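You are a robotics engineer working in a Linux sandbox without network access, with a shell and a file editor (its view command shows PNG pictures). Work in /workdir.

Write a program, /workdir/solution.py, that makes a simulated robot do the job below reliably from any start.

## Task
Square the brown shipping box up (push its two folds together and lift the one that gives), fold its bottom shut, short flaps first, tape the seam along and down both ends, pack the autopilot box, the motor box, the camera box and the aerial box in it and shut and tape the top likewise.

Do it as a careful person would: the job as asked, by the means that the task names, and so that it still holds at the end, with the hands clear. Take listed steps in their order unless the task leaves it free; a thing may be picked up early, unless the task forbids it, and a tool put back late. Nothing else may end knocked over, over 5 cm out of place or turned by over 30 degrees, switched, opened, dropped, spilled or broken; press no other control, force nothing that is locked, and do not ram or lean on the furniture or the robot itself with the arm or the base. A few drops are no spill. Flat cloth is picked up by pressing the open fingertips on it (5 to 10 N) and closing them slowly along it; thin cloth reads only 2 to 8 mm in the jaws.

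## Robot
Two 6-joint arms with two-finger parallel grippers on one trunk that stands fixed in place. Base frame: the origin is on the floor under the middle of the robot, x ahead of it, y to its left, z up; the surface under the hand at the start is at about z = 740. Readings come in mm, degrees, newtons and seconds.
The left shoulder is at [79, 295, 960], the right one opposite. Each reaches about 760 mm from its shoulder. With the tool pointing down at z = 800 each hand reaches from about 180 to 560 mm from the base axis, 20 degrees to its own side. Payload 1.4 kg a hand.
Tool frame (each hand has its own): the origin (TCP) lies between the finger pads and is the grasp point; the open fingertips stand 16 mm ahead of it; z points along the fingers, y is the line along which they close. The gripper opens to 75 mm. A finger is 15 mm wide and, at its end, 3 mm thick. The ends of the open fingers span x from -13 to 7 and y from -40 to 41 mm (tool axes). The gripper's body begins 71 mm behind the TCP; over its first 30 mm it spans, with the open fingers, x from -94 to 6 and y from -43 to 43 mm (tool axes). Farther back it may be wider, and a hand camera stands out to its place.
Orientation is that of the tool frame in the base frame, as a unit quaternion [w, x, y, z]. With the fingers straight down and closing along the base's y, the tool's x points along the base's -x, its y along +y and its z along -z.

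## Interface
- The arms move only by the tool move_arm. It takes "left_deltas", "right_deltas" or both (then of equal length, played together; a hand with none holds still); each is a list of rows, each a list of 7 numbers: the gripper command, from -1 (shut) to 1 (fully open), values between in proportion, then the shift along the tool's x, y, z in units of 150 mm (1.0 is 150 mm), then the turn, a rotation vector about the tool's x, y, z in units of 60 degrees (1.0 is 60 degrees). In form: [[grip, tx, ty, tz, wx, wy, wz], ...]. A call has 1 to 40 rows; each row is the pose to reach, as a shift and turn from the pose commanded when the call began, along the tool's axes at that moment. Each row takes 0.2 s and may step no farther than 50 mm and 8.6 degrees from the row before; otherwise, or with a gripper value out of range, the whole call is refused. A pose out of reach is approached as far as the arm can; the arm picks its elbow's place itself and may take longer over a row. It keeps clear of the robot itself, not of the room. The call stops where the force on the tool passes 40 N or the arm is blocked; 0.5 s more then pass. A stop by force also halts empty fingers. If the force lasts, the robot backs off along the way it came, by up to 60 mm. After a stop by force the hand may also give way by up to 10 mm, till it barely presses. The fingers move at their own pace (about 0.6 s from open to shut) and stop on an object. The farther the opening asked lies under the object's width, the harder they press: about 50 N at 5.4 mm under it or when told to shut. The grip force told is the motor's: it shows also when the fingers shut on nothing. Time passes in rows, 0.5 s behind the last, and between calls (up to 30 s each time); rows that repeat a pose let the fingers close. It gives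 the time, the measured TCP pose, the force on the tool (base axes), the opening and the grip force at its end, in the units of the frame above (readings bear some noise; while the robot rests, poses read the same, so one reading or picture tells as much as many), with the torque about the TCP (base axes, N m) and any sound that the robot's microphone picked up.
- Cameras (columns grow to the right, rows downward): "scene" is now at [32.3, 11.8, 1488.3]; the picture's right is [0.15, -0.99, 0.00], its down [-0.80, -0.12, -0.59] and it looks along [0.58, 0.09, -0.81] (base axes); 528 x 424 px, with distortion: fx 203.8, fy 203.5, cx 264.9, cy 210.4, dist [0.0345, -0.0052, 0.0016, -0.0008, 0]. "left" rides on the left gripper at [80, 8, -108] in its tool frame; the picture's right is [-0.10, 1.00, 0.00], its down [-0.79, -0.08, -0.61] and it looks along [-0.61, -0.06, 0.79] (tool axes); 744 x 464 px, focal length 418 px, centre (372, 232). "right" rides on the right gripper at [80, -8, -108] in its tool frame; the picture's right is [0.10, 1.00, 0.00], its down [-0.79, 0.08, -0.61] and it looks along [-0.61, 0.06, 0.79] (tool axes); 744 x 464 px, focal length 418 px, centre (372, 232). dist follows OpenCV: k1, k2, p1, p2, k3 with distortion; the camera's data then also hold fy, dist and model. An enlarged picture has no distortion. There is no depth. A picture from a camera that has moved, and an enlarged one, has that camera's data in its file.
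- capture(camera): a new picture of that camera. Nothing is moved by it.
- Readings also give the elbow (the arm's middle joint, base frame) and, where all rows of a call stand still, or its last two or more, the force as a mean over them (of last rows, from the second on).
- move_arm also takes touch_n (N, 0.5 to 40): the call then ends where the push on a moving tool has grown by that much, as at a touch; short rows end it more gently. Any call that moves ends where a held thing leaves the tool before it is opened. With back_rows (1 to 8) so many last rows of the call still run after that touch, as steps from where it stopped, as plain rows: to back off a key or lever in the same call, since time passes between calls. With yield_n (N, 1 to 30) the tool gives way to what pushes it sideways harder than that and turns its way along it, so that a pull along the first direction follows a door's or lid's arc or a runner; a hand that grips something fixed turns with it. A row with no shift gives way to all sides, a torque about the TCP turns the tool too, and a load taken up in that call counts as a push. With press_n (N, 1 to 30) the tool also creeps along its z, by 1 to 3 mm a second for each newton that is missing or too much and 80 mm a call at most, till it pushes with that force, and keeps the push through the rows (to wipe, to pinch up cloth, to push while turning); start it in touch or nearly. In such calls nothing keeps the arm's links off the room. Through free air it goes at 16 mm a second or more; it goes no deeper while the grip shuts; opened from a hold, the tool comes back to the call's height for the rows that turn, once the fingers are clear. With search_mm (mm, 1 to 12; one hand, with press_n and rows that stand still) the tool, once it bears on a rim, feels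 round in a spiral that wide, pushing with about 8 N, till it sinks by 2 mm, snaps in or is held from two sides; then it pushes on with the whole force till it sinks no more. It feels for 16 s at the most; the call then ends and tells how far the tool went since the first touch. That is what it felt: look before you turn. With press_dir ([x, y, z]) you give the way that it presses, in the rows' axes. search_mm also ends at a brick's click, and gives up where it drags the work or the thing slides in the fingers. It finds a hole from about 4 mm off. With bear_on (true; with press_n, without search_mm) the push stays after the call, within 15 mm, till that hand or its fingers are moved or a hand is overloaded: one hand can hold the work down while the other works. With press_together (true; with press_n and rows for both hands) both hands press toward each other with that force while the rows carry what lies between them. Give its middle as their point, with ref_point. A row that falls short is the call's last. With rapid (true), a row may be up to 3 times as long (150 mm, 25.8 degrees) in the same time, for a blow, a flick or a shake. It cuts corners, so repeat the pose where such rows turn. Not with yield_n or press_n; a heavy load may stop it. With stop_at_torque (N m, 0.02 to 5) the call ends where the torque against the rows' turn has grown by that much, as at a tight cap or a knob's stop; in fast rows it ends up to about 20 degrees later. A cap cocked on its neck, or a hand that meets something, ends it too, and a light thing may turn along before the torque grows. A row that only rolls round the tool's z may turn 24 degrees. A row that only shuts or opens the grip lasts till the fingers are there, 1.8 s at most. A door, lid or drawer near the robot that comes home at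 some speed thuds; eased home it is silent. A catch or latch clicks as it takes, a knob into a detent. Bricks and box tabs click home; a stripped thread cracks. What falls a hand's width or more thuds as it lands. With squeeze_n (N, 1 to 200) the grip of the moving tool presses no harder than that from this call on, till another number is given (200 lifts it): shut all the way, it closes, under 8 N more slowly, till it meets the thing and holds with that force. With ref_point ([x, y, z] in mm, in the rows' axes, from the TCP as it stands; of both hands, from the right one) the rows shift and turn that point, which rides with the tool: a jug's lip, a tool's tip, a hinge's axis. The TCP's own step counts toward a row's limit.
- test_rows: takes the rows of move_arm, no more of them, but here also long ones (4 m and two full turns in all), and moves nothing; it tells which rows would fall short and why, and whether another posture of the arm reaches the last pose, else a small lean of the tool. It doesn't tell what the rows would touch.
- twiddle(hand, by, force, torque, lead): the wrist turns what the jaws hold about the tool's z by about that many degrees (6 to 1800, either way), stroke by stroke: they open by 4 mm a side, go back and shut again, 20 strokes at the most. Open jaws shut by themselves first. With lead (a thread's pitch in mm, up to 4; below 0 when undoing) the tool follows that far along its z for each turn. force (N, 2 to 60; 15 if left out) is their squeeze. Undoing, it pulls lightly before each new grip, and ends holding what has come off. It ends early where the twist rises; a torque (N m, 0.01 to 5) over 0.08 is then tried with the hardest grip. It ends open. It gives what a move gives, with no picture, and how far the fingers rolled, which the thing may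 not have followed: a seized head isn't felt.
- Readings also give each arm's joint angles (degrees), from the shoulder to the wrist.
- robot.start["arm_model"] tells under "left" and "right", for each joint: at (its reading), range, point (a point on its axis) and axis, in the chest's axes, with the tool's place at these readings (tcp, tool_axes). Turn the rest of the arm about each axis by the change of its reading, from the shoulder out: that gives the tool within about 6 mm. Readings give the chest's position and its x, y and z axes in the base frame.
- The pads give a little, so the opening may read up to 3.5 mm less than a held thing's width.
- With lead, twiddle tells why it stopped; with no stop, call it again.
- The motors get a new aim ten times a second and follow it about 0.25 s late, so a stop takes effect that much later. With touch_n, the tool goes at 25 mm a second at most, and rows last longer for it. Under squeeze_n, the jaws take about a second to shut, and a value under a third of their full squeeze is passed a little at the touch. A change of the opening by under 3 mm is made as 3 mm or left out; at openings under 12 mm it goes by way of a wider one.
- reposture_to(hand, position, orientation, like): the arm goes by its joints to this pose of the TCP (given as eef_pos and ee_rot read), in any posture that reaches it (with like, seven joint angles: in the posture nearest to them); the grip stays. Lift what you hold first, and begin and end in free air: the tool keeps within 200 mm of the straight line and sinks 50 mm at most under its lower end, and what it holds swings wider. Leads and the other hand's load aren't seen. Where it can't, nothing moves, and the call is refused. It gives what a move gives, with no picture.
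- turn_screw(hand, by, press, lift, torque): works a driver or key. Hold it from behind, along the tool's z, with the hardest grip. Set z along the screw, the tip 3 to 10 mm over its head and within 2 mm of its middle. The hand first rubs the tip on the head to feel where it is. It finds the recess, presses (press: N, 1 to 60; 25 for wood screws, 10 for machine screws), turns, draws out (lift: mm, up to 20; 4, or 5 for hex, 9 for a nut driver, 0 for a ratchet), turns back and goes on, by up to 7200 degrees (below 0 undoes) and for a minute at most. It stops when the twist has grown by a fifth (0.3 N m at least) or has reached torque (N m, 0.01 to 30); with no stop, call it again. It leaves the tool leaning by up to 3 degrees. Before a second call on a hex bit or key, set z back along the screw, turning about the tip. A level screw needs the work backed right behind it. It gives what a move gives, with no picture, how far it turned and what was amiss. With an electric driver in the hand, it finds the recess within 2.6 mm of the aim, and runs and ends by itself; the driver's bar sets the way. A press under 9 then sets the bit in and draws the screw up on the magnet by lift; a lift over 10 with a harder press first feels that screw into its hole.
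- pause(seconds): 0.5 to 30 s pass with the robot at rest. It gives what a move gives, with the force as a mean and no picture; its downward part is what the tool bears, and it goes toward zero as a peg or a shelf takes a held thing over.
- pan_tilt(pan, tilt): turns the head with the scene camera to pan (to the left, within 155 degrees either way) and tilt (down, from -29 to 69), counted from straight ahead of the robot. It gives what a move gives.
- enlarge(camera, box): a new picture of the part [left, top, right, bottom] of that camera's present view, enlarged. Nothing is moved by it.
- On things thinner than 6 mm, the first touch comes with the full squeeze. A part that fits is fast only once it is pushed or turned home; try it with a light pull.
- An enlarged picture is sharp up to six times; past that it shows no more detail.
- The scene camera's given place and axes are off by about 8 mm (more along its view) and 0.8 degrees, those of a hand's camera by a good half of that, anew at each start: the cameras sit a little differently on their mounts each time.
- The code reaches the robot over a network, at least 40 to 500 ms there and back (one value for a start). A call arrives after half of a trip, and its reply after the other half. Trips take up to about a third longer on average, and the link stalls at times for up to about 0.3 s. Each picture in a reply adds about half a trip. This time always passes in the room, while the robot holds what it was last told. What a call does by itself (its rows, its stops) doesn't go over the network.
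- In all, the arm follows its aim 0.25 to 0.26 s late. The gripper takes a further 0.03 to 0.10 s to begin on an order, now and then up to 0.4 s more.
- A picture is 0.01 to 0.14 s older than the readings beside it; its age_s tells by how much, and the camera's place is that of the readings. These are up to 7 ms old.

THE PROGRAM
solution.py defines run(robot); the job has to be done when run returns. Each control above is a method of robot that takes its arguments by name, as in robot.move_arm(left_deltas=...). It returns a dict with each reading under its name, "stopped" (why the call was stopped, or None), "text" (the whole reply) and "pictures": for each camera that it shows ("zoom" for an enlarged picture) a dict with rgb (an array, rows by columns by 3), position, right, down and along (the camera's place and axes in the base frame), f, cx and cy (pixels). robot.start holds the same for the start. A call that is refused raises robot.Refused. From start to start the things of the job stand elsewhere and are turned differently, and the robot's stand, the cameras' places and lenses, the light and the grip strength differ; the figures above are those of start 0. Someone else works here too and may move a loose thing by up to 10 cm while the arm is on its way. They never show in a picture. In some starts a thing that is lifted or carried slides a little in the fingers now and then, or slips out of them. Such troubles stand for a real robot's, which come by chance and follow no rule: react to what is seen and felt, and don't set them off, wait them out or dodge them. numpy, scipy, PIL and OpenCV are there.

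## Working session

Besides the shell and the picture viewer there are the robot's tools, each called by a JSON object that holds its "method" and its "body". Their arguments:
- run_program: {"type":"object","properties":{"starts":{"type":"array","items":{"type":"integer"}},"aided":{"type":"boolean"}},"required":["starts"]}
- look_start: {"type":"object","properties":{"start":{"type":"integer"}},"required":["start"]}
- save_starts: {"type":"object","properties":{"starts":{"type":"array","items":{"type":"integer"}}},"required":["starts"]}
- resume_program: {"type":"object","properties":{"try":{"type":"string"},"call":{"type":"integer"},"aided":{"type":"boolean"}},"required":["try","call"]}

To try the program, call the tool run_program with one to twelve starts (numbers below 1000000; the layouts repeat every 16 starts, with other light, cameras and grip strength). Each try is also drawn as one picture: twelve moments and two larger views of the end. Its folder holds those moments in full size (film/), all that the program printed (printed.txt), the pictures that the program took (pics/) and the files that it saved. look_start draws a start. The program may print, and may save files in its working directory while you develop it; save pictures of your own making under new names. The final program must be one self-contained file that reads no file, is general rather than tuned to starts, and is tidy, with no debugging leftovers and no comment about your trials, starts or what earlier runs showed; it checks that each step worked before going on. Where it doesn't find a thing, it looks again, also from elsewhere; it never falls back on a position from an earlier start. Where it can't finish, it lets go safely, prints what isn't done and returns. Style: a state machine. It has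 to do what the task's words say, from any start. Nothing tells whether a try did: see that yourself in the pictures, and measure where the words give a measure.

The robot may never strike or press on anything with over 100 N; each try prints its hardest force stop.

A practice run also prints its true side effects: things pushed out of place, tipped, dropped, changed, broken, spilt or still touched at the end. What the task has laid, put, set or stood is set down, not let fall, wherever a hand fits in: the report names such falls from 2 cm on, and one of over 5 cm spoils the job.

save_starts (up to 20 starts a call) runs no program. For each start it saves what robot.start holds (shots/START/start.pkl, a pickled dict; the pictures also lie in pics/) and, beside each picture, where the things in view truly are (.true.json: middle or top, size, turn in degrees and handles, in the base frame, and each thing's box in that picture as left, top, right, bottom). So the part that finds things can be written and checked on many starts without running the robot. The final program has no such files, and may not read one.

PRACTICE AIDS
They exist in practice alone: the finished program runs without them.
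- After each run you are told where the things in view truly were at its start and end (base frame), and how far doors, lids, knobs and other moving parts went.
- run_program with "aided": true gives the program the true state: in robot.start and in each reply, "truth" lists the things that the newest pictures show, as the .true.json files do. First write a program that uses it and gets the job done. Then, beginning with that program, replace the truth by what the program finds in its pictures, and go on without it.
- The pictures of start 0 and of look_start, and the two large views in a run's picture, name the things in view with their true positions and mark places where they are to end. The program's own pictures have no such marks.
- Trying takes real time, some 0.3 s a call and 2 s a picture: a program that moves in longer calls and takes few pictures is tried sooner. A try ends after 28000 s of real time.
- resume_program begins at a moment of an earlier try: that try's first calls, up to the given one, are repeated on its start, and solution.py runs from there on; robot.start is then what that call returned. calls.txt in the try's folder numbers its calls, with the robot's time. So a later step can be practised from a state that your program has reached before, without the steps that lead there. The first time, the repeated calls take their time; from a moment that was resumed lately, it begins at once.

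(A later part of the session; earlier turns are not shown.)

```bash
cd /workdir; cat src/c_job.py
```

```text
# ---------------------------------------------------------------- the job

HEAD = -12, 57
WORKSPACE = corners((200, 760), (-760, 480), (TABLE,))
PARKED = {LEFT: vec(-62, -10, 110, 70, 90, 0), RIGHT: vec(-85, -10, 110, 70, 90, 0)}
ASIDE = vec(-25, -8, 104, 66, 90, 0)
SURE = 0.7
GENTLE, FIRM = 16, 200
# The jaws in the axes of the gun as it hangs in them, the roller's push, and in how many bits the tape is heard to unwind.
HUNG, ROLLING, WALL_BITS, SEAM_BITS = lean(0, 17) @ rz(180), 8.5, 3, 12
RIM = {'bottom': WALL + FLAP, 'top': WALL + CARD}
# Where each small box goes (along and across the big one), how the tool tilts and leans, and where along it it is held.
PACKING = {'autopilot': (54, 36, 15, 20, -30), 'motor': (-16, -37, 2, -19, 8),
           'camera': (53, -38, 15, -19, -22), 'aerial': (-48, 42, -10, 20, 27)}


def crease(angle):
    """The moment (N mm) that holds a short flap at an angle."""
    return np.interp(angle, [0, 22, 60, 95, 160], [50, 140, 210, 220, 240])


class Grasp:
    """How the jaws sit on a small box, in that box's axes."""

    def __init__(self, item, turn, tilt, side=0.0, along=0.0):
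        self.R = lean(turn, tilt, side)
        self.width = item.form[0] if abs(sin(turn)) > 0.7 else item.form[1]
        self.point = rz(turn) @ (along, 0, max(item.form[2] - 10.0, 22.0))
        self.wide = gap(self.width + 32)

    def aim(self, place, grip):
        return Aim(place.at(*self.point), place.R @ self.R, grip)

    def bulk(self, item):
        radius = item.form[2] / 2
        spots = corners(*((radius - size / 2, size / 2 - radius) for size in item.form[:2]), (radius,))
        return np.c_[(spots - self.point) @ self.R, np.full(len(spots), radius + 3)]


class Job:
    """The state machine: each state does one step, checks it, and names the next state."""

    def __init__(self, robot):
        self.rig = Rig(robot)
        self.left, self.right = self.hands = self.rig.hands
        self.eye = Eye(robot, self.hands)
        self.box = Thing('shipping box', 'brown', tube, (2.0, FLAP), 360)
        self.gun = Thing('tape gun', 'orange', gun, (), 360)
        self.loose = [Thing(name, colour, cuboid, size) for name, (colour, size) in ITEMS.items()]
        self.end, self.done = 'bottom', []
        self.roller, self.drift, self.bits = None, 0.0, 0
        self.ground = self.station = self.packing = self.taping = self.gun_home = self.held = None

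    # ------------------------------------------------------------ moving about and looking

    def blocks(self, *but):
        things = [t for t in [self.box, self.gun] + self.loose if t.place and t not in but and t is not self.held]
        return [thing.block() for thing in things]

    def travel(self, aims, *but):
        self.rig.travel(aims, self.blocks(*but))

    def stand_aside(self, *hands):
        self.travel({h: h.posed(ASIDE, SHUT) for h in hands or self.hands})

    def park(self, *hands):
        self.travel({h: h.posed(PARKED[h.side], SHUT) for h in hands or self.hands})

    def look_for(self, thing, points, margin):
        """A picture in which the tape gun, whose colours would mislead, is blanked out unless it is what is sought."""
        view = self.eye.look(points, margin)
        if self.gun.place and self.gun is not thing and self.gun is not self.held:
            view.hide(self.gun.solids(), 10)
        return view

    def glance(self, thing, loose=()):
        """Looks for a thing at and round its last place. Tells whether it is there, and notes where."""
        last = thing.place
        view = self.look_for(thing, np.concatenate(thing.solids()), 115)
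        fit = view.find(thing, [last], loose)
        if fit[0] < 0.8 or not fit[1].near(last, 20, 12):
            fit = max(fit, view.find(thing, self.seeds(thing, view), loose), key=lambda f: f[0])
        if fit[0] >= SURE:
            self.note(thing, *fit[1:])
        return fit[0] >= SURE

    @staticmethod
    def seeds(thing, view):
        """Places from which to fit a thing: on each patch of its colour, turned every way."""
        middle = np.concatenate(thing.solids(Place(0, 0, 0))).mean(axis=0)
        spots = view.blobs(thing.colour, middle[2], 8000 if thing.colour == 'brown' else 150)[:3]
        return [Place(*spot[:2], yaw).moved(*-middle[:2]) for spot in spots for yaw in range(0, thing.period, 45)]

    @staticmethod
    def note(thing, place, form):
        last = thing.place or place
        if thing.shape is tube and form[0] < 15 and abs(wrap(place.yaw - last.yaw)) > 90:
            place = place.moved(WIDTH, 0, 180)
        thing.place, thing.form = Place(place.x, place.y, last.yaw + wrap(place.yaw - last.yaw, thing.period)), form

    def search(self, thing, view, loose=()):
        """Looks for a thing in a picture of the whole table, and then closely."""
        for seed in self.seeds(thing, view)[::thing.period // 45]:
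            near = [s for s in self.seeds(thing, view) if s.near(seed, 250 if thing is self.box else 120, 360)]
            self.note(thing, *view.find(thing, near, loose)[1:])
            if self.glance(thing, loose):
                return True
        return False

    def locate(self, thing, loose=()):
        """Finds a thing anew: near its last place, else all over the table with the arms out of the way."""
        if not (thing.place and self.glance(thing, loose)):
            self.park()
            if not self.search(thing, self.look_for(thing, WORKSPACE, 0), loose):
                raise Trouble('the %s is not to be seen' % thing.name)
        return thing.place

    def confirm(self, thing, hand):
        """Makes sure by the camera of a hand over it that a thing is still in its place, and refines that place."""
        agreement, place, _ = self.eye.from_hand(hand).find(thing, [thing.place])
        if agreement < 0.6 or not place.near(thing.place, 22, 12):
            raise Moved('the %s is no longer where it was' % thing.name)
        return thing.place.toward(place, 0.5)

    def on_table(self, place, length, width):
        """The share of a rectangle that lies on bare table, or on things that will have gone."""
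        spots = np.meshgrid(np.linspace(-length / 2, length / 2, 9), np.linspace(-width / 2, width / 2, 9), 0.0)
        cells = np.int32((place.all(np.reshape(spots, (3, -1)).T)[:, :2] + (0, 1000)) / 5)
        return self.ground[tuple(np.clip(cells, 0, np.array(self.ground.shape) - 1).T)].mean()

    # ------------------------------------------------------------ getting ready

    def calibrate(self):
        """Shows the fingertips to the scene camera, to learn how its place and the hands' readings differ."""
        self.eye.turn(*HEAD)
        sightings = []
        for x, y, z, heading, tilt in ((370, 120, 965, 70, 65), (530, 100, 850, 72, 58), (350, 100, 850, 80, 55),
                                       (420, 270, 850, 65, 58)):
            tips = {h: vec(x, y * h.side - 40, z) for h in self.hands}
            self.travel({h: point_aim(tip, lean(-heading * h.side, tilt)) for h, tip in tips.items()})
            for h in self.hands:
                view = self.eye.look(h.point(), 130)
                pixel = view.fingertip(h)
                if pixel is not None:
                    sightings.append((view, h, h.point(), pixel))
        if len(sightings) < 4:
            raise Trouble('the fingertips are not to be seen')
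        self.eye.calibrate(sightings)
        return 'survey'

    def survey(self):
        """Finds every thing and the free table, and chooses where to work."""
        self.park()
        self.locate(self.gun)
        view = self.look_for(self.box, WORKSPACE, 0)
        for thing in [self.box] + self.loose:
            if not self.search(thing, view):
                self.locate(thing)
        self.tell_ends()
        self.gun_home = self.gun.place
        grid = np.stack(np.meshgrid(np.arange(0, 1000, 5.0), np.arange(-1000, 1000, 5.0), TABLE, indexing='ij'), -1)[:, :, 0]
        ground = view.sample(view.any('beige'), grid) > 0.5
        for thing in [self.box] + self.loose:
            ground |= view.sample(cv2.dilate(view.cover(thing.solids()), np.ones((9, 9), np.uint8)), grid) > 0.5
        self.ground = cv2.medianBlur(ground.astype(np.uint8), 5)
        x = max((458, 468, 448), key=lambda x: round(self.on_table(Place(x, -125, -90), 400, 284), 2))
        self.station = Place(x, -50, -90)
        self.taping = {'bottom': Place(min(x - 8, 450), -50, -33), 'top': Place(x - 8, -115, -36)}
        self.packing = max(Place(390, 15, -90), Place(398, 22, -90), key=lambda place: self.on_table(place, 227, 157))
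        return 'clear'

    def tell_ends(self):
        """The slots between the flat box's upper flaps lie nearer to its left fold, which tells its ends apart."""
        view = self.eye.look(self.box.solids()[0], 20)

        def darkness(place):
            spots = np.stack(np.meshgrid(np.arange(15.0, 66), np.r_[-112:-65, 65:112], 7.0), -1)[:, :, 0]
            light = view.sample(view.light, place.all(spots))
            return np.mean(np.median(light, axis=1) - light.min(axis=1))

        self.box.place = max(self.box.place, self.box.place.moved(WIDTH, 0, 180), key=darkness)

    # ------------------------------------------------------------ carrying the small boxes

    def lane(self):
        """The room that the shipping box and the hands round it will need."""
        steps = [self.box.place.moved(75, 0).toward(self.station.moved(75, 0), s).moved(-75, 0) for s in np.linspace(0, 1, 7)]
        work = Block(Place(0, 0, 0), [corners((150, 600), (-330, 150), (TABLE, TABLE + 250))])
        return [work] + [self.box.block(place) for place in steps]

    def packing_block(self):
        return Block(self.packing, carton(self.packing, RIM['top'], 0, 0))

    def fits(self, item, grasp, place, blocks):
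        """Whether the left hand can come down on a small box at a place, and go up again."""
        down = grasp.aim(place, grasp.wide)
        aims = down, down.shifted(UP * 50)
        return (self.left.leeway(*aims) > 2.5 and (down.p + down.R @ LENS)[2] > TABLE + 34
                and all(np.all(self.left.room(aim, blocks)[1:] > 2) for aim in aims))

    def grasps(self, item, place, blocks):
        """The grasps that the left hand can take on a small box, the straightest first."""
        turns = (0, 180, 90, 270) if item.form[0] < 60 else (0, 180)
        options = product(turns, (0, 15, -15, 30, 42, 50), (0, 8, -8, 16, -16))
        for option in sorted(options, key=lambda o: o[0] % 180 / 20 + abs(o[1]) / 5 + abs(o[2])):
            if self.fits(item, Grasp(item, *option), place, blocks):
                yield Grasp(item, *option)

    def packing_grasp(self, item, place, blocks):
        _, _, tilt, _, along = PACKING[item.name]
        grasps = [Grasp(item, turn, tilt, 0, along) for turn in (0, 180)]
        return next((g for g in grasps if self.fits(item, g, place, blocks + [self.packing_block()])), None)

    def spots(self, item, keep_off):
        """Free places for a small box, with room for the fingers; first those from which it can be packed at once."""
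        def outline(thing, place, finger_room):
            sizes = thing.form[0] + finger_room * 0.7, thing.form[1] + finger_room * 2
            return place.all(corners(*(np.linspace(-size / 2, size / 2, 6) for size in sizes), (1,)))

        others, second = [t for t in self.loose if t is not item], []
        blocks, margins = [t.block() for t in others], [Block(t.place, [outline(t, t.place, 33)]) for t in others]
        places = [Place(x, y, yaw) for x in range(280, 640, 10) for y in range(200, 420, 15) for yaw in (-90, 0)]
        for place in sorted(places, key=lambda p: p.x + abs(p.y - 265) / 2 + (p.yaw + 90) / 6):
            bare, wide = outline(item, place, 0), outline(item, place, 33)
            if (all(block.distance(bare).min() > 20 for block in keep_off) and all(m.distance(bare).min() > 0 for m in margins)
                    and all(block.distance(wide).min() > 0 for block in blocks)
                    and self.on_table(place, item.form[0] + 36, item.form[1] + 36) == 1):
                if self.packing_grasp(item, place, blocks):
                    yield place
                else:
                    second.append(place)
        yield from (place for place in second[::5] if next(self.grasps(item, place, blocks + [self.packing_block()]), None))

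    def shift(self, item, keep_off):
        """Carries a small box to a free place. Tells whether there was a way."""
        blocks, spots = self.blocks(item), self.spots(item, keep_off)
        places = []
        for count in (6, 400):
            places += [spot.moved(0, 0, turn) for spot in islice(spots, count) for turn in (0, 180)]
            for grasp, place in product(islice(self.grasps(item, item.place, blocks), 6), places):
                if self.fits(item, grasp, place, blocks):
                    self.pick(item, grasp)
                    self.put(item, grasp, place)
                    return True
        return False

    def pick(self, item, grasp):
        h, rig = self.left, self.rig
        self.travel({h: grasp.aim(item.place, grasp.wide).shifted(UP * 50)})
        rig.settle(h, tries=1)
        down = grasp.aim(self.confirm(item, h), grasp.wide)
        rig.do(Leg({h: down}, step=14))
        rig.settle(h, tries=2)
        if h.error()[2] < 9:
            rig.do(Leg({h: Aim(grip=SHUT)}, rows=6), squeeze_n=GENTLE)
        if not grasp.width - 9 < h.width < grasp.width + 5:
            rig.do(Leg({h: Aim(grip=1.0)}, rows=3), {h: down.shifted(UP * 50, 1.0)})
            raise Trouble('the %s box was missed' % item.name)
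        self.held = item
        h.bear(1.2, bulk=grasp.bulk(item))
        rig.do(Leg({h: down.shifted(UP * 50, SHUT)}, step=20))

    def put(self, item, grasp, place):
        h, rig = self.left, self.rig
        down = grasp.aim(place, SHUT)
        self.travel({h: down.shifted(UP * 50)})
        rig.do(Leg({h: down.shifted(UP * 10)}, step=16), Leg({h: down.shifted(-UP * 2)}, step=6))
        h.bear()
        item.place, self.held = place, None
        rig.do(Leg({h: Aim(grip=gap(grasp.width + 24))}, rows=3), Leg({h: Aim(down.p + UP * 50)}, step=25), squeeze_n=FIRM)

    def clear(self):
        """Takes the small boxes that are in the way to the left of the table."""
        lane = self.lane()
        self.park(self.left)
        for item in self.loose:
            self.locate(item)
        in_way = [item for item in self.loose
                  if min(block.distance(item.solids()[0]).min() for block in lane) < 12
                  or not next(self.grasps(item, item.place, [self.packing_block()]), None)]
        if not in_way:
            return 'drag'
        if not any(self.shift(item, lane) for item in sorted(in_way, key=lambda item: -item.place.y)):
            raise Trouble('the %s box cannot be moved out of the way' % in_way[0].name)
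        return 'clear'

    # ------------------------------------------------------------ squaring the box up

    def drag(self):
        """Slides the flat box to the station under the fingertips, stroke by stroke."""
        self.stand_aside()
        place = self.locate(self.box)
        if place.near(self.station, 11, 3):
            return 'square'
        start, goal = place.moved(75, 0), self.station.moved(75, 0)
        end = start.toward(goal, min(1.0, 48 / max(abs(wrap(goal.yaw - start.yaw)), 1)))
        holds = self.drag_holds(start, end)
        if not holds:
            end = Place(*start.toward(goal, 0.7).p[:2], start.yaw)
            holds = self.drag_holds(start, end, alone=True)
        if not holds:
            raise Trouble('the flat box is out of reach')

        def tips(share, height, press=0.0, pull=0.0):
            aims = {}
            for h, (spot, tilt) in holds.items():
                tip, way = start.toward(end, share).at(*spot, height), end.at(*spot, 0) - start.at(*spot, 0)
                push = pull * way / max(np.linalg.norm(way), 12) - UP * press
                aims[h] = point_aim(tip, lean(h.azimuth(tip), tilt), SHUT, push)
            return aims

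        self.travel(tips(0, 45))
        self.rig.do(Leg(tips(0, 7), step=15), Leg(tips(0, 7, 5), rows=2),
                    *(Leg(tips(share, 7, 5, 3), step=16) for share in (0.15, 0.4, 0.7, 1)), Leg(tips(1, 7, 5, 3), rows=2),
                    Leg(tips(1, 7, 5), rows=1), Leg(tips(1, 10), rows=2), tips(1, 50))
        self.box.place = end.moved(-75, 0)
        return 'drag'

    def drag_holds(self, start, end, alone=False):
        """Where on the flat box, and how tilted, the fingers are to press."""
        def holds(h, spots):
            for spot in spots:
                tips = [place.at(*spot, z) for place in (start, end) for z in (7, 50)]
                tilts = [t for t in (5, 15, 25, 35, 43) if h.leeway(*(point_aim(p, lean(h.azimuth(p), t)) for p in tips)) > 4]
                if tilts:
                    yield spot, tilts[0], vec(tips[0][1], tips[2][1])

        if alone:
            options = [{h: hold[:2]} for h in self.hands for hold in holds(h, [(0, 0), (40, 0), (-40, 0)])]
            return min(options, key=lambda o: sum(tilt + abs(spot[0]) for spot, tilt in o.values()), default=None)
        spots = list(product((-140, -80, 0, 80, 140), (-90, 0, 90)))
        pairs = [(a, b) for a, b in product(holds(self.left, spots), holds(self.right, spots)) if min(a[2] - b[2]) > 150]
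        best = min(pairs, key=lambda p: p[0][1] + p[1][1] + np.linalg.norm(np.add(p[0][0], p[1][0])) / 4, default=None)
        return best and {self.left: best[0][:2], self.right: best[1][:2]}

    def raising(self, place, shear, force):
        """The right fingertip's aim as it pushes the lying box's right wall up to an angle."""
        along, across = vec(cos(shear), 0, sin(shear)), vec(-sin(shear), 0, cos(shear))
        if shear <= 90:
            tip, push = WIDTH * along + (4, 0, -np.interp(shear, [10, 90], [4, 18])), vec(-force, 0, 0)
        else:
            tip, push = 130 * along - 4 * across, force * across
        R = place.R @ ry(np.interp(shear, [30, 100], [-3, 10])) @ rz(90) @ DOWN
        return point_aim(place.at(*tip + (113, 0, 0)), R, SHUT, place.R @ push)

    def square(self):
        """Pushes the flat box's two folds together and lifts the right one, till its walls stand."""
        left, right, rig = self.left, self.right, self.rig
        place = self.box.place.moved(0, -4)
        tool = {left: place.R @ ry(-33) @ rz(90) @ DOWN, right: place.R @ ry(-3) @ rz(90) @ DOWN}
        level = {left: 0.0, right: 0.0}

        def tip(h, u, z, push=(0, 0, 0)):
            return point_aim(place.at(u, 0, z + level[h]), tool[h], SHUT, place.R @ push)

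        def squeeze(force, z):
            return Leg({left: tip(left, -113, 0, (0.7 * force, 0, -6 - 0.3 * force)),
                        right: tip(right, 263, z, (-force, 0, 0))}, step=12)

        def arc(shear, force):
            return Leg({left: tip(left, -113, 0, (0.7 * force, 0, -min(6, 2 + force) - 0.3 * force)),
                        right: self.raising(place, shear, force)}, step=15)

        self.travel({left: tip(left, -127, 40), right: tip(right, 284, 40)})
        rig.do({left: tip(left, -127, 14), right: tip(right, 284, 14)})
        rig.settle(left, right)
        rig.do(Leg({left: tip(left, -127, -3, (0, 0, -6)), right: tip(right, 284, -3, (0, 0, -5))}, step=8))
        level.update({h: np.clip(h.point()[2] - TABLE, -10, 10) for h in self.hands})
        place = place.moved(place.local(left.point())[0] + 113, 0)
        rig.do({right: tip(right, 296, 6)}, Leg({right: tip(right, 263, 4, (-2, 0, 0))}, step=8), squeeze(4, 3), squeeze(8, 2))
        flat = np.linalg.norm(left.point() - right.point())
        rig.do(squeeze(12, 16))
        for force in (25, 31):
            rig.do(squeeze(force, 16), Leg(squeeze(force, 19).aims, rows=2))
            rig.do(arc(14, 16), arc(22, 12))
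            if np.linalg.norm(left.point() - right.point()) < flat - 3.5:
                rig.do(arc(35, 8), arc(55, 5), arc(75, 3), arc(90, 2), arc(98, 2))
                rig.wait(3)
                rig.do(arc(75, 0), arc(55, 0), arc(35, 0))
                break
        rig.do(Leg({h: h.aim.shifted(0) for h in self.hands}, rows=2),
               {left: tip(left, -140, 60), right: right.aim.shifted(place.R @ (30, 0, 20))})
        self.box.place, self.box.form = place.moved(0, 4), (45.0, FLAP)
        return 'check_square'

    def check_square(self):
        self.stand_aside()
        self.locate(self.box, (8, 0))
        shear = self.box.form[0]
        if shear < 25:
            self.box.form = (2.0, FLAP)
            return 'drag'
        return 'overbend' if shear < 84 else 'stand'

    def overbend(self):
        """Pins the box by a flap and bends its walls far over, so that they spring back to square."""
        left, right, rig = self.left, self.right, self.rig
        place, shear = self.box.place, self.box.form[0]
        tool = lean(place.yaw + 65, 42) @ rz(-90)

        def pin(v, z, force=0.0):
            return {left: point_aim(place.at(0, v, z), tool, SHUT, -UP * force)}

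        beside = self.raising(place, shear, 0).shifted(place.R @ (28, 0, 0))
        self.travel({**pin(-150, 50), right: beside})
        rig.do(pin(-110, 16))
        rig.settle(left, right)
        rig.do(Leg(pin(-110, 2, 10), step=8))
        for _ in range(2 if shear < 70 else 1):
            rig.do(*(Leg({right: self.raising(place, a, 2)}, step=15) for a in np.linspace(shear, 130, 5)),
                   Leg({right: self.raising(place, 140, 6)}, step=10))
            rig.wait(4)
            rig.do(*(Leg({right: self.raising(place, a, 0)}, step=22) for a in (120, 100, 75)))
            shear = 80
        rig.do(Leg(pin(-110, 4), rows=2), {**pin(-150, 50), right: right.aim.shifted(place.R @ (25, 0, 15))})
        self.box.form = (88.0, FLAP)
        return 'check_square'
```

```bash
cd /workdir; cat src/d_job.py src/e_main.py
```

```text
    # ------------------------------------------------------------ turning the box over

    def stand(self):
        """Pinches both near short flaps of the lying box and turns it a quarter over, so that they point up."""
        rig, foot, skew = self.rig, WALL / 2 + self.box.form[1], 58 * cos(self.box.form[0])
        lying = self.box.place.moved(0, max(0.0, 445 - self.box.place.x))
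        standing = self.packing if self.end == 'top' else Place(418, -25, -90)

        def pinch(angle, pitch, grip=SHUT, lift=0.0):
            place = lying.moved(skew, 0).toward(standing, angle / 90)
            turn = rz(place.yaw + 90) @ ry(angle)
            middle = place.at(0, 0, foot * sin(angle) + 77 * cos(angle) + lift)
            return {h: Aim(middle + turn @ (-108, 111 * h.side, -13), turn @ lean(0, 90 - pitch), grip) for h in self.hands}

        def entering(v, inward, heading, pitch, up=0.0):
            return {h: point_aim(lying.at(skew - h.side * (111 - inward), v, 57 + up),
                                 lean(lying.yaw + 90 - heading * h.side, 90 - pitch), gap(50), at=TIP - (0, 25 * h.side, 0))
                    for h in self.hands}

        self.travel(entering(-139, -45, 45, 38, 25))
        rig.do(entering(-139, -10, 45, 35))
        rig.settle(*self.hands)
        rig.do(Leg(entering(-139, 17, 45, 35), step=20), Leg(entering(-120, 22, 32, 30), step=15),
               Leg(entering(-110, 24, 20, 27), step=15), Leg(pinch(0, 27, gap(50)), step=12))
        rig.settle(*self.hands, tries=1)
        rig.do(Leg(pinch(0, 27), rows=4), *(pinch(angle, 27, lift=3) for angle in (15, 30, 45)))
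        for h in self.hands:
            rig.do(Leg({h: pinch(45, 27, gap(14), 3)[h]}, rows=3), {h: pinch(45, -12, gap(14), 3)[h]})
            rig.settle(h, tries=1)
            rig.do(Leg({h: Aim(grip=SHUT)}, rows=3))
        rig.do(*(pinch(angle, -12, lift=9) for angle in (60, 75, 90)))
        rig.settle(*self.hands, tries=1)
        rig.do(Leg(pinch(90, -12, lift=-1), step=5), Leg(pinch(90, -12, gap(30), -1), rows=3),
               {h: aim.back(50) for h, aim in pinch(90, -12, gap(30)).items()})
        self.box.place, self.box.shape, self.box.period = standing, carton, 180
        self.box.form = (RIM[self.end], 0.0, 0.0)
        self.stand_aside()
        self.locate(self.box)
        return 'short_flaps' if self.end == 'bottom' else 'pack'

    def lay(self):
        """Takes the shut box between two fingertips, lets it swing round them, and lays it down, open end near."""
        rig = self.rig
        self.stand_aside()
        start = self.locate(self.box)
        end = self.station.moved(0, 17)

        def pins(share, z, force, wide=0.0, near=0.0):
            place = start.moved(0, -58 - near).toward(end.moved(0, -33), share)
            aims = {}
            for h in self.hands:
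                inward = place.R[:, 0] * h.side
                pitch = np.interp(share, [0, 1], (25, 35) if h is self.left else (62, 38))
                R = place.R @ rx(pitch) @ ry(-33 * h.side) @ rz(90) @ DOWN
                aims[h] = point_aim(place.at(0, 0, z) - inward * (113 + wide), R, SHUT, inward * force + UP * 0.08 * force)
            return aims

        self.travel(pins(0, 100, 0, 24, 45))
        rig.do(pins(0, 90, 0, 18))
        rig.settle(*self.hands)
        rig.do(Leg(pins(0, 88, 0), step=10), Leg(pins(0, 88, 8), rows=3))
        rig.do(Leg(pins(0.1, 130, 8), step=12), Leg(pins(0.3, 160, 8), step=10), Leg(pins(0.5, 172, 8), step=10),
               Leg(pins(1, 172, 8), step=20), Leg(pins(1, 134, 8), step=8), Leg(pins(1, 134, 0), rows=2),
               Leg(pins(1, 140, 0, 40), step=15))
        self.end = 'top'
        self.box.place, self.box.shape, self.box.period, self.box.form = self.station, tube, 360, (90.0, CARD)
        self.stand_aside()
        self.locate(self.box)
        return 'stand'

    def swivel(self):
        """Slides and turns the standing box by a long flap to where both hands can work along its seam."""
        h, rig = self.left, self.rig
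        start, rim, goal = self.box.place, self.box.form[0], self.taping[self.end]
        if start.near(goal, 14, 6):
            return 'long_flaps'

        def pinch(share, grip, up=0.0):
            place = start.toward(goal, share)
            return {h: Aim(place.at(-30, -76, rim + 56 + up), lean(place.yaw, 40), grip)}

        self.travel(pinch(0, gap(46), 55))
        rig.do(Leg(pinch(0, gap(46)), step=20))
        rig.settle(h, tries=2)
        rig.do(Leg(pinch(0, SHUT), rows=4), *(Leg(pinch(share, SHUT, 2), step=15) for share in (0.3, 0.6, 1)), pinch(1, SHUT))
        rig.settle(h, tries=2)
        rig.do(Leg(pinch(1, gap(46)), rows=3), pinch(1, gap(46), 55))
        self.box.place = goal
        self.stand_aside(h)
        self.locate(self.box)
        return 'swivel'

    # ------------------------------------------------------------ folding the flaps

    def short_flaps(self):
        """Pushes both short flaps in at once, far enough that they stay down."""
        rig, place, rim = self.rig, self.box.place, self.box.form[0]
        most = 152 if self.end == 'bottom' else 145

        def push(angle, share=1.0, off=3.0, radius=58.0):
            aims = {}
            for h in self.hands:
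                inward = place.R[:, 0] * h.side
                along, across = inward * sin(angle) + UP * cos(angle), inward * cos(angle) - UP * sin(angle)
                tip = place.at(0, -5, rim - 4) - inward * 108 + along * radius - across * off
                R = lean(bearing(inward), np.interp(angle, [0, 90, 135, 160], [50, 33, 20, 14]), 15 * h.side)
                aims[h] = point_aim(tip, R, SHUT, across * share * crease(angle) / radius)
            return aims

        self.travel(push(0, 0, 50, 62))
        rig.do(push(0, 0, 18))
        rig.settle(*self.hands)
        rig.do(*(Leg(push(a), step=12) for a in (0, 22, 45, 68, 90, 112, 133, most)))
        rig.wait(4)
        rig.do(push(120, 0.5), push(90, 0), push(50, 0), push(15, 0, 20, 85))
        self.box.form = (rim, 90.0, 0.0)
        self.stand_aside()
        self.locate(self.box)
        return 'ready_gun' if self.end == 'bottom' else 'swivel'

    def long_flaps(self):
        """Pinches each long flap at its near end and creases it, bearing down so that the box does not tip."""
        h, rig, place, rim = self.left, self.rig, self.box.place, self.box.form[0]

        def pinch(angle, grip, back=0.0, press=0.0):
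            turn = place.R @ rx(side * angle)
            spot = place.at(0, 75 * side, rim - 0.5) + turn @ (-104, 0, 51)
            return {h: Aim(spot, turn @ lean(0, tilt), grip, -UP * press).back(back)}

        for side, tilts in ((-1, range(72, 55, -2)), (1, range(80, 59, -2))):
            for tilt in tilts:
                if h.leeway(*(pinch(angle, SHUT, back)[h] for angle, back in ((0, 38), (42, 38), (74, 0)))) > 2:
                    break
            self.travel(pinch(0, gap(45), 38))
            rig.do(Leg(pinch(0, gap(45)), step=20))
            rig.settle(h, tries=2)
            rig.do(Leg(pinch(0, SHUT), rows=4), *(pinch(angle, SHUT, press=10) for angle in (0, 25, 50, 74)))
            rig.wait(4)
            creased = h.width > 1.2 and h.error()[2] < 28
            rig.do(pinch(42, SHUT, press=6), Leg(pinch(42, SHUT), rows=2), Leg(pinch(42, gap(19)), rows=3), pinch(42, gap(19), 38))
            if not creased:
                raise Trouble('a long flap was not creased')
        self.box.form = (rim, 90.0, 45.0)
        self.stand_aside(h)
        self.locate(self.box)
        return 'hold'

    def hold(self):
        """Presses both long flaps shut under the spread fingers of the left hand."""
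        h, rig, place, rim = self.left, self.rig, self.box.place, self.box.form[0]

        def press(z, opening, force):
            return {h: point_aim(place.at(-56, 0, rim + 1.5 + z), lean(place.yaw, 40), gap(opening), -UP * force)}

        self.travel(press(90, 75, 0))
        rig.do(press(55, 75, 0))
        rig.settle(h)
        rig.do(Leg(press(38, 75, 5), step=10), Leg(press(24, 58, 12), step=7), Leg(press(3, 46, 18), step=7),
               Leg(press(3, 46, 18), rows=3))
        self.box.form = (rim, 90.0, 75.0)
        if not self.glance(self.box, (0, 0, 15)) or self.box.form[2] < 78 or h.error()[2] > 9:
            raise Trouble('the long flaps do not shut')
        self.box.form = (rim, 90.0, 90.0)
        return 'tape'

    # ------------------------------------------------------------ the tape gun

    def gun_grasp(self, taping):
        """The jaws on the handle, in the gun's axes: turned for taping, or as it can be taken where it first lies."""
        if taping:
            return lean(0, 12) @ rz(180)
        home = self.gun_home
        reaches = [tilt for tilt in (25, 31) if self.right.leeway(Aim(home.at(*HANDLE + UP * 75), lean(home.yaw, tilt))) > 8]
        return lean(0, min(reaches + [37]))

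    def gun_aim(self, place, taping, grip):
        return Aim(place.at(*HANDLE + UP * GUN_MIDDLE), place.R @ self.gun_grasp(taping), grip)

    def take_gun(self, taping):
        h, rig = self.right, self.rig
        down = self.gun_aim(self.locate(self.gun), taping, gap(60))
        self.travel({h: down.back(60)})
        rig.settle(h)
        rig.do(Leg({h: down}, step=18))
        rig.settle(h, tries=2)
        if h.error()[2] < 9:
            rig.do(Leg({h: Aim(grip=SHUT)}, rows=4))
        if not 16 < h.width < 28:
            rig.do(Leg({h: Aim(grip=gap(60))}, rows=3), {h: down.back(60)})
            raise Trouble('the tape gun was missed')
        axes = self.gun_grasp(taping)
        parts = vec([*ROLL, 50], [*ROLLER, 20], [105, -30, 0, 30], [-140, -17, 0, 20], [-95, -17, 0, 20])
        h.bear(5.5, vec(55, 17, 0) @ axes, np.c_[(parts[:, :3] - HANDLE) @ axes, parts[:, 3]])
        self.held = self.gun
        rig.do(Leg({h: down.shifted(UP * 40, SHUT)}, rows=3))

    def leave_gun(self, place, taping):
        h, rig = self.right, self.rig
        down = self.gun_aim(place, taping, SHUT)
        self.travel({h: down.shifted(UP * 40)})
        rig.settle(h, tries=1)
        rig.do(Leg({h: down}, step=8))
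        h.bear()
        self.gun.place, self.held = place, None
        rig.do(Leg({h: down}, rows=2), Leg({h: Aim(grip=gap(60))}, rows=3), {h: down.back(70, gap(60))})
        self.stand_aside(h)

    def gun_rest(self):
        """Where the gun waits, turned so that it can be taken for taping."""
        return Place(460, -480, 55).moved(*-HANDLE[:2])

    def ready_gun(self):
        self.park(self.right)
        self.take_gun(False)
        self.leave_gun(self.gun_rest(), False)
        return 'swivel'

    def stow_gun(self):
        self.park(self.right)
        if self.locate(self.gun).near(self.gun_home, 25, 12):
            return 'finish'
        self.take_gun(False)
        self.leave_gun(self.gun_home, False)
        return 'stow_gun'

    # ------------------------------------------------------------ taping

    def roller_aim(self, u, z, pitch, push=(0, 0, 0)):
        """The gun's roller at a spot along the seam and over the top of the box, the gun pitched down by an angle."""
        place = self.box.place
        spot = place.at(u, self.drift, self.box.form[0] + 1.5 + z)
        return {self.right: point_aim(spot, place.R @ ry(pitch) @ rx(90) @ HUNG, SHUT, place.R @ push, self.roller)}

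    def ease(self, h):
        self.rig.do(Leg({h: h.aim.shifted(0)}, rows=2))

    def land(self, spot, inward):
        """Sets the roller on the box. Where it meets it early or late tells how the gun sits in the hand."""
        h, rig, normal = self.right, self.rig, self.box.place.R @ inward
        for _ in range(2):
            self.ease(h)
            rig.do(self.roller_aim(*spot - 24 * vec(inward[0], inward[2], 0)))
            rig.settle(h, tries=2)
            rig.do(Leg(self.roller_aim(*spot), step=8), Leg(self.roller_aim(*spot, ROLLING * inward), rows=3))
            self.bits += 'rip' in rig.heard
            late = h.error() @ normal
            self.roller = self.roller - h.rot.T @ normal * late
            if abs(late) < 6:
                return

    def roll(self, spots, inward, bits, landed=False):
        """Rolls over spots (u, z, pitch) till the tape is heard to have come off the roll so many times in all."""
        if not landed:
            self.land(spots[0], inward)
        for spot in spots[1:]:
            if self.bits >= bits or self.right.error() @ self.box.place.R @ inward > 12:
                break
            self.rig.do(self.roller_aim(*spot, ROLLING * inward))
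            self.bits += 'rip' in self.rig.heard
        return self.bits >= bits

    def roll_over(self, spots, inward, bits, drifts=(0, 11, -22)):
        """Rolls a stretch, and again to either side of its line as long as some of it has not taken the tape."""
        first = self.drift
        for drift in drifts:
            self.drift += drift
            if self.roll(spots, inward, bits):
                return True
            self.ease(self.right)
            self.rig.do({self.right: self.right.aim.shifted(-24 * self.box.place.R @ inward)})
        self.drift = first
        return False

    def tape(self):
        """Takes the gun and tapes up the far wall."""
        self.park(self.right)
        self.take_gun(True)
        self.roller, self.drift, self.bits = (ROLLER - HANDLE) @ HUNG, 0.0, 0
        self.travel(self.roller_aim(160, -20, 85))
        wall = [vec(125.5, z, 85) for z in range(-68, 14, 6)]
        if not self.roll_over(wall, vec(-1, 0, 0), WALL_BITS, (0, 12, -24, 36, -48)):
            raise Trouble('the tape does not take on the far wall')
        self.ease(self.right)
        self.rig.do(self.roller_aim(142, 0, 85), self.roller_aim(138, 38, 85))
        return 'tape_seam'

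    def tape_seam(self):
        """Tapes along the seam; the left hand lets go once the tape holds the flaps."""
        left, right, rig, place = self.left, self.right, self.rig, self.box.place
        seam = [vec(u, 12, np.interp(u, [-100, 10], [32, 85])) for u in range(106, -126, -8)]
        if not self.roll_over(seam[:13], -UP, WALL_BITS + 5):
            raise Trouble('the tape does not take on the seam')
        self.ease(left)
        rig.do({left: left.aim.shifted(place.R @ (-45, 25, 25))}, {left: left.aim.shifted(place.R @ (-80, 110, 50), SHUT)})
        self.stand_aside(left)
        reached = place.local(right.aim.point())[0]
        if not self.roll([s for s in seam if s[0] < reached + 4], -UP, WALL_BITS + SEAM_BITS, landed=True):
            self.ease(right)
            rig.do({right: right.aim.shifted(UP * 24)})
            self.roll_over([s + (7, 0, 0) for s in seam], -UP, WALL_BITS + SEAM_BITS)
        if self.bits < WALL_BITS + SEAM_BITS - 1:
            raise Trouble('the tape does not take on the seam')
        return 'tape_end'

    def tape_end(self):
        """Pins the box, tapes down the near wall, and tips the gun till its blade cuts the tape."""
        left, right, rig, place, top = self.left, self.right, self.rig, self.box.place, self.box.form[0] + 1.5

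        def pin(z, push=(0, 0, 0)):
            return {left: point_aim(place.at(15, 40, top + z), lean(place.yaw - 42, 45), SHUT, place.R @ push)}

        self.ease(right)
        rig.do({right: right.aim.shifted(UP * 20)}, self.roller_aim(-150, 30, 25))
        self.travel(pin(45))
        rig.do(Leg(pin(0), step=15), pin(0, (0, 0, -14)), pin(0, (-3, 0, -14)))
        wall = [vec(-125.5, z, 24 - z / 6) for z in range(-9, -72, -6)]
        taped = self.roll_over(wall, vec(1, 0, 0), self.bits + WALL_BITS)
        z, cut = place.local(right.aim.point())[2] - top, False
        for pitch in (45, 52, 58, 64, 70):
            if not cut:
                rig.do(self.roller_aim(-125.5, z, pitch, (5, 0, 0)))
                cut = 'snap' in rig.heard
        rig.do(Leg({right: right.aim.shifted(0), **pin(0, (0, 0, -14))}, rows=2), self.roller_aim(-152, z + 10, 50),
               self.roller_aim(-152, 45, 45), Leg(pin(0), rows=3), pin(45))
        log('   tape', self.bits, taped, cut, self.drift, self.roller - (ROLLER - HANDLE) @ HUNG)
        self.stand_aside(left)
        self.leave_gun(self.gun_rest(), True)
        if not taped:
            raise Trouble('the tape does not take on the near wall')
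        return 'lay' if self.end == 'bottom' else 'stow_gun'

    # ------------------------------------------------------------ packing

    def pack(self):
        """Puts the next small box in."""
        if not self.loose:
            self.stand_aside()
            self.locate(self.box)
            return 'short_flaps'
        h, rig, item = self.left, self.rig, self.loose[0]
        self.park(h)
        place = self.locate(self.box)
        grasp = self.packing_grasp(item, self.locate(item), self.blocks(item))
        if not grasp:
            if not self.shift(item, [self.box.block()]):
                raise Trouble('the %s box cannot be reached' % item.name)
            return 'pack'
        self.pick(item, grasp)
        u, v, tilt, side, along = PACKING[item.name]

        def over(share, up):
            turn = place.R @ rx(side * share)
            middle = place.at(u - 8 * np.sign(u) * (1 - share), v * share, 2 * CARD + up + item.form[1] / 2 * abs(sin(side * share)))
            return Aim(middle + turn @ (along, 0, grasp.point[2]), turn @ lean(0, max(tilt, (up - 140) / 3)), SHUT)

        self.travel({h: over(0.3, 195)})
        rig.settle(h)
        rig.do(Leg({h: over(0.3, 110)}, step=20), Leg({h: over(0.6, 55)}, step=15))
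        rig.settle(h, tries=1)
        rig.do(Leg({h: over(1, 15)}, step=10), Leg({h: over(1, -2)}, step=6))
        h.bear()
        self.held, wide = None, gap(grasp.width + 9)
        self.loose.remove(item)
        rig.do(Leg({h: Aim(grip=wide)}, rows=3), Leg({h: over(0.8, 40).shifted(0, wide)}, step=12),
               Leg({h: over(0.4, 100).shifted(0, gap(20))}, step=20), {h: over(0.3, 190).shifted(0, gap(20))}, squeeze_n=FIRM)
        return 'pack'

    def finish(self):
        self.park()
        self.locate(self.box)
        return None

    # ------------------------------------------------------------ running

    def let_go(self):
        """Frees both hands gently and draws them back."""
        self.rig.go(Leg({h: Aim() for h in self.hands}, rows=2))

    def run(self, state='calibrate'):
        visits, troubles = {}, 0
        while state:
            visits[state] = visits.get(state, 0) + 1
            try:
                if visits[state] > 12:
                    troubles = np.inf
                    raise Trouble('it does not succeed')
                state = getattr(self, state)()
            except (Trouble, self.rig.robot.Refused) as trouble:
                print('%s: %s' % (state, trouble))
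                troubles += 1
                self.let_go()
                if troubles > 4:
                    return


def run(robot):
    Job(robot).run()
```

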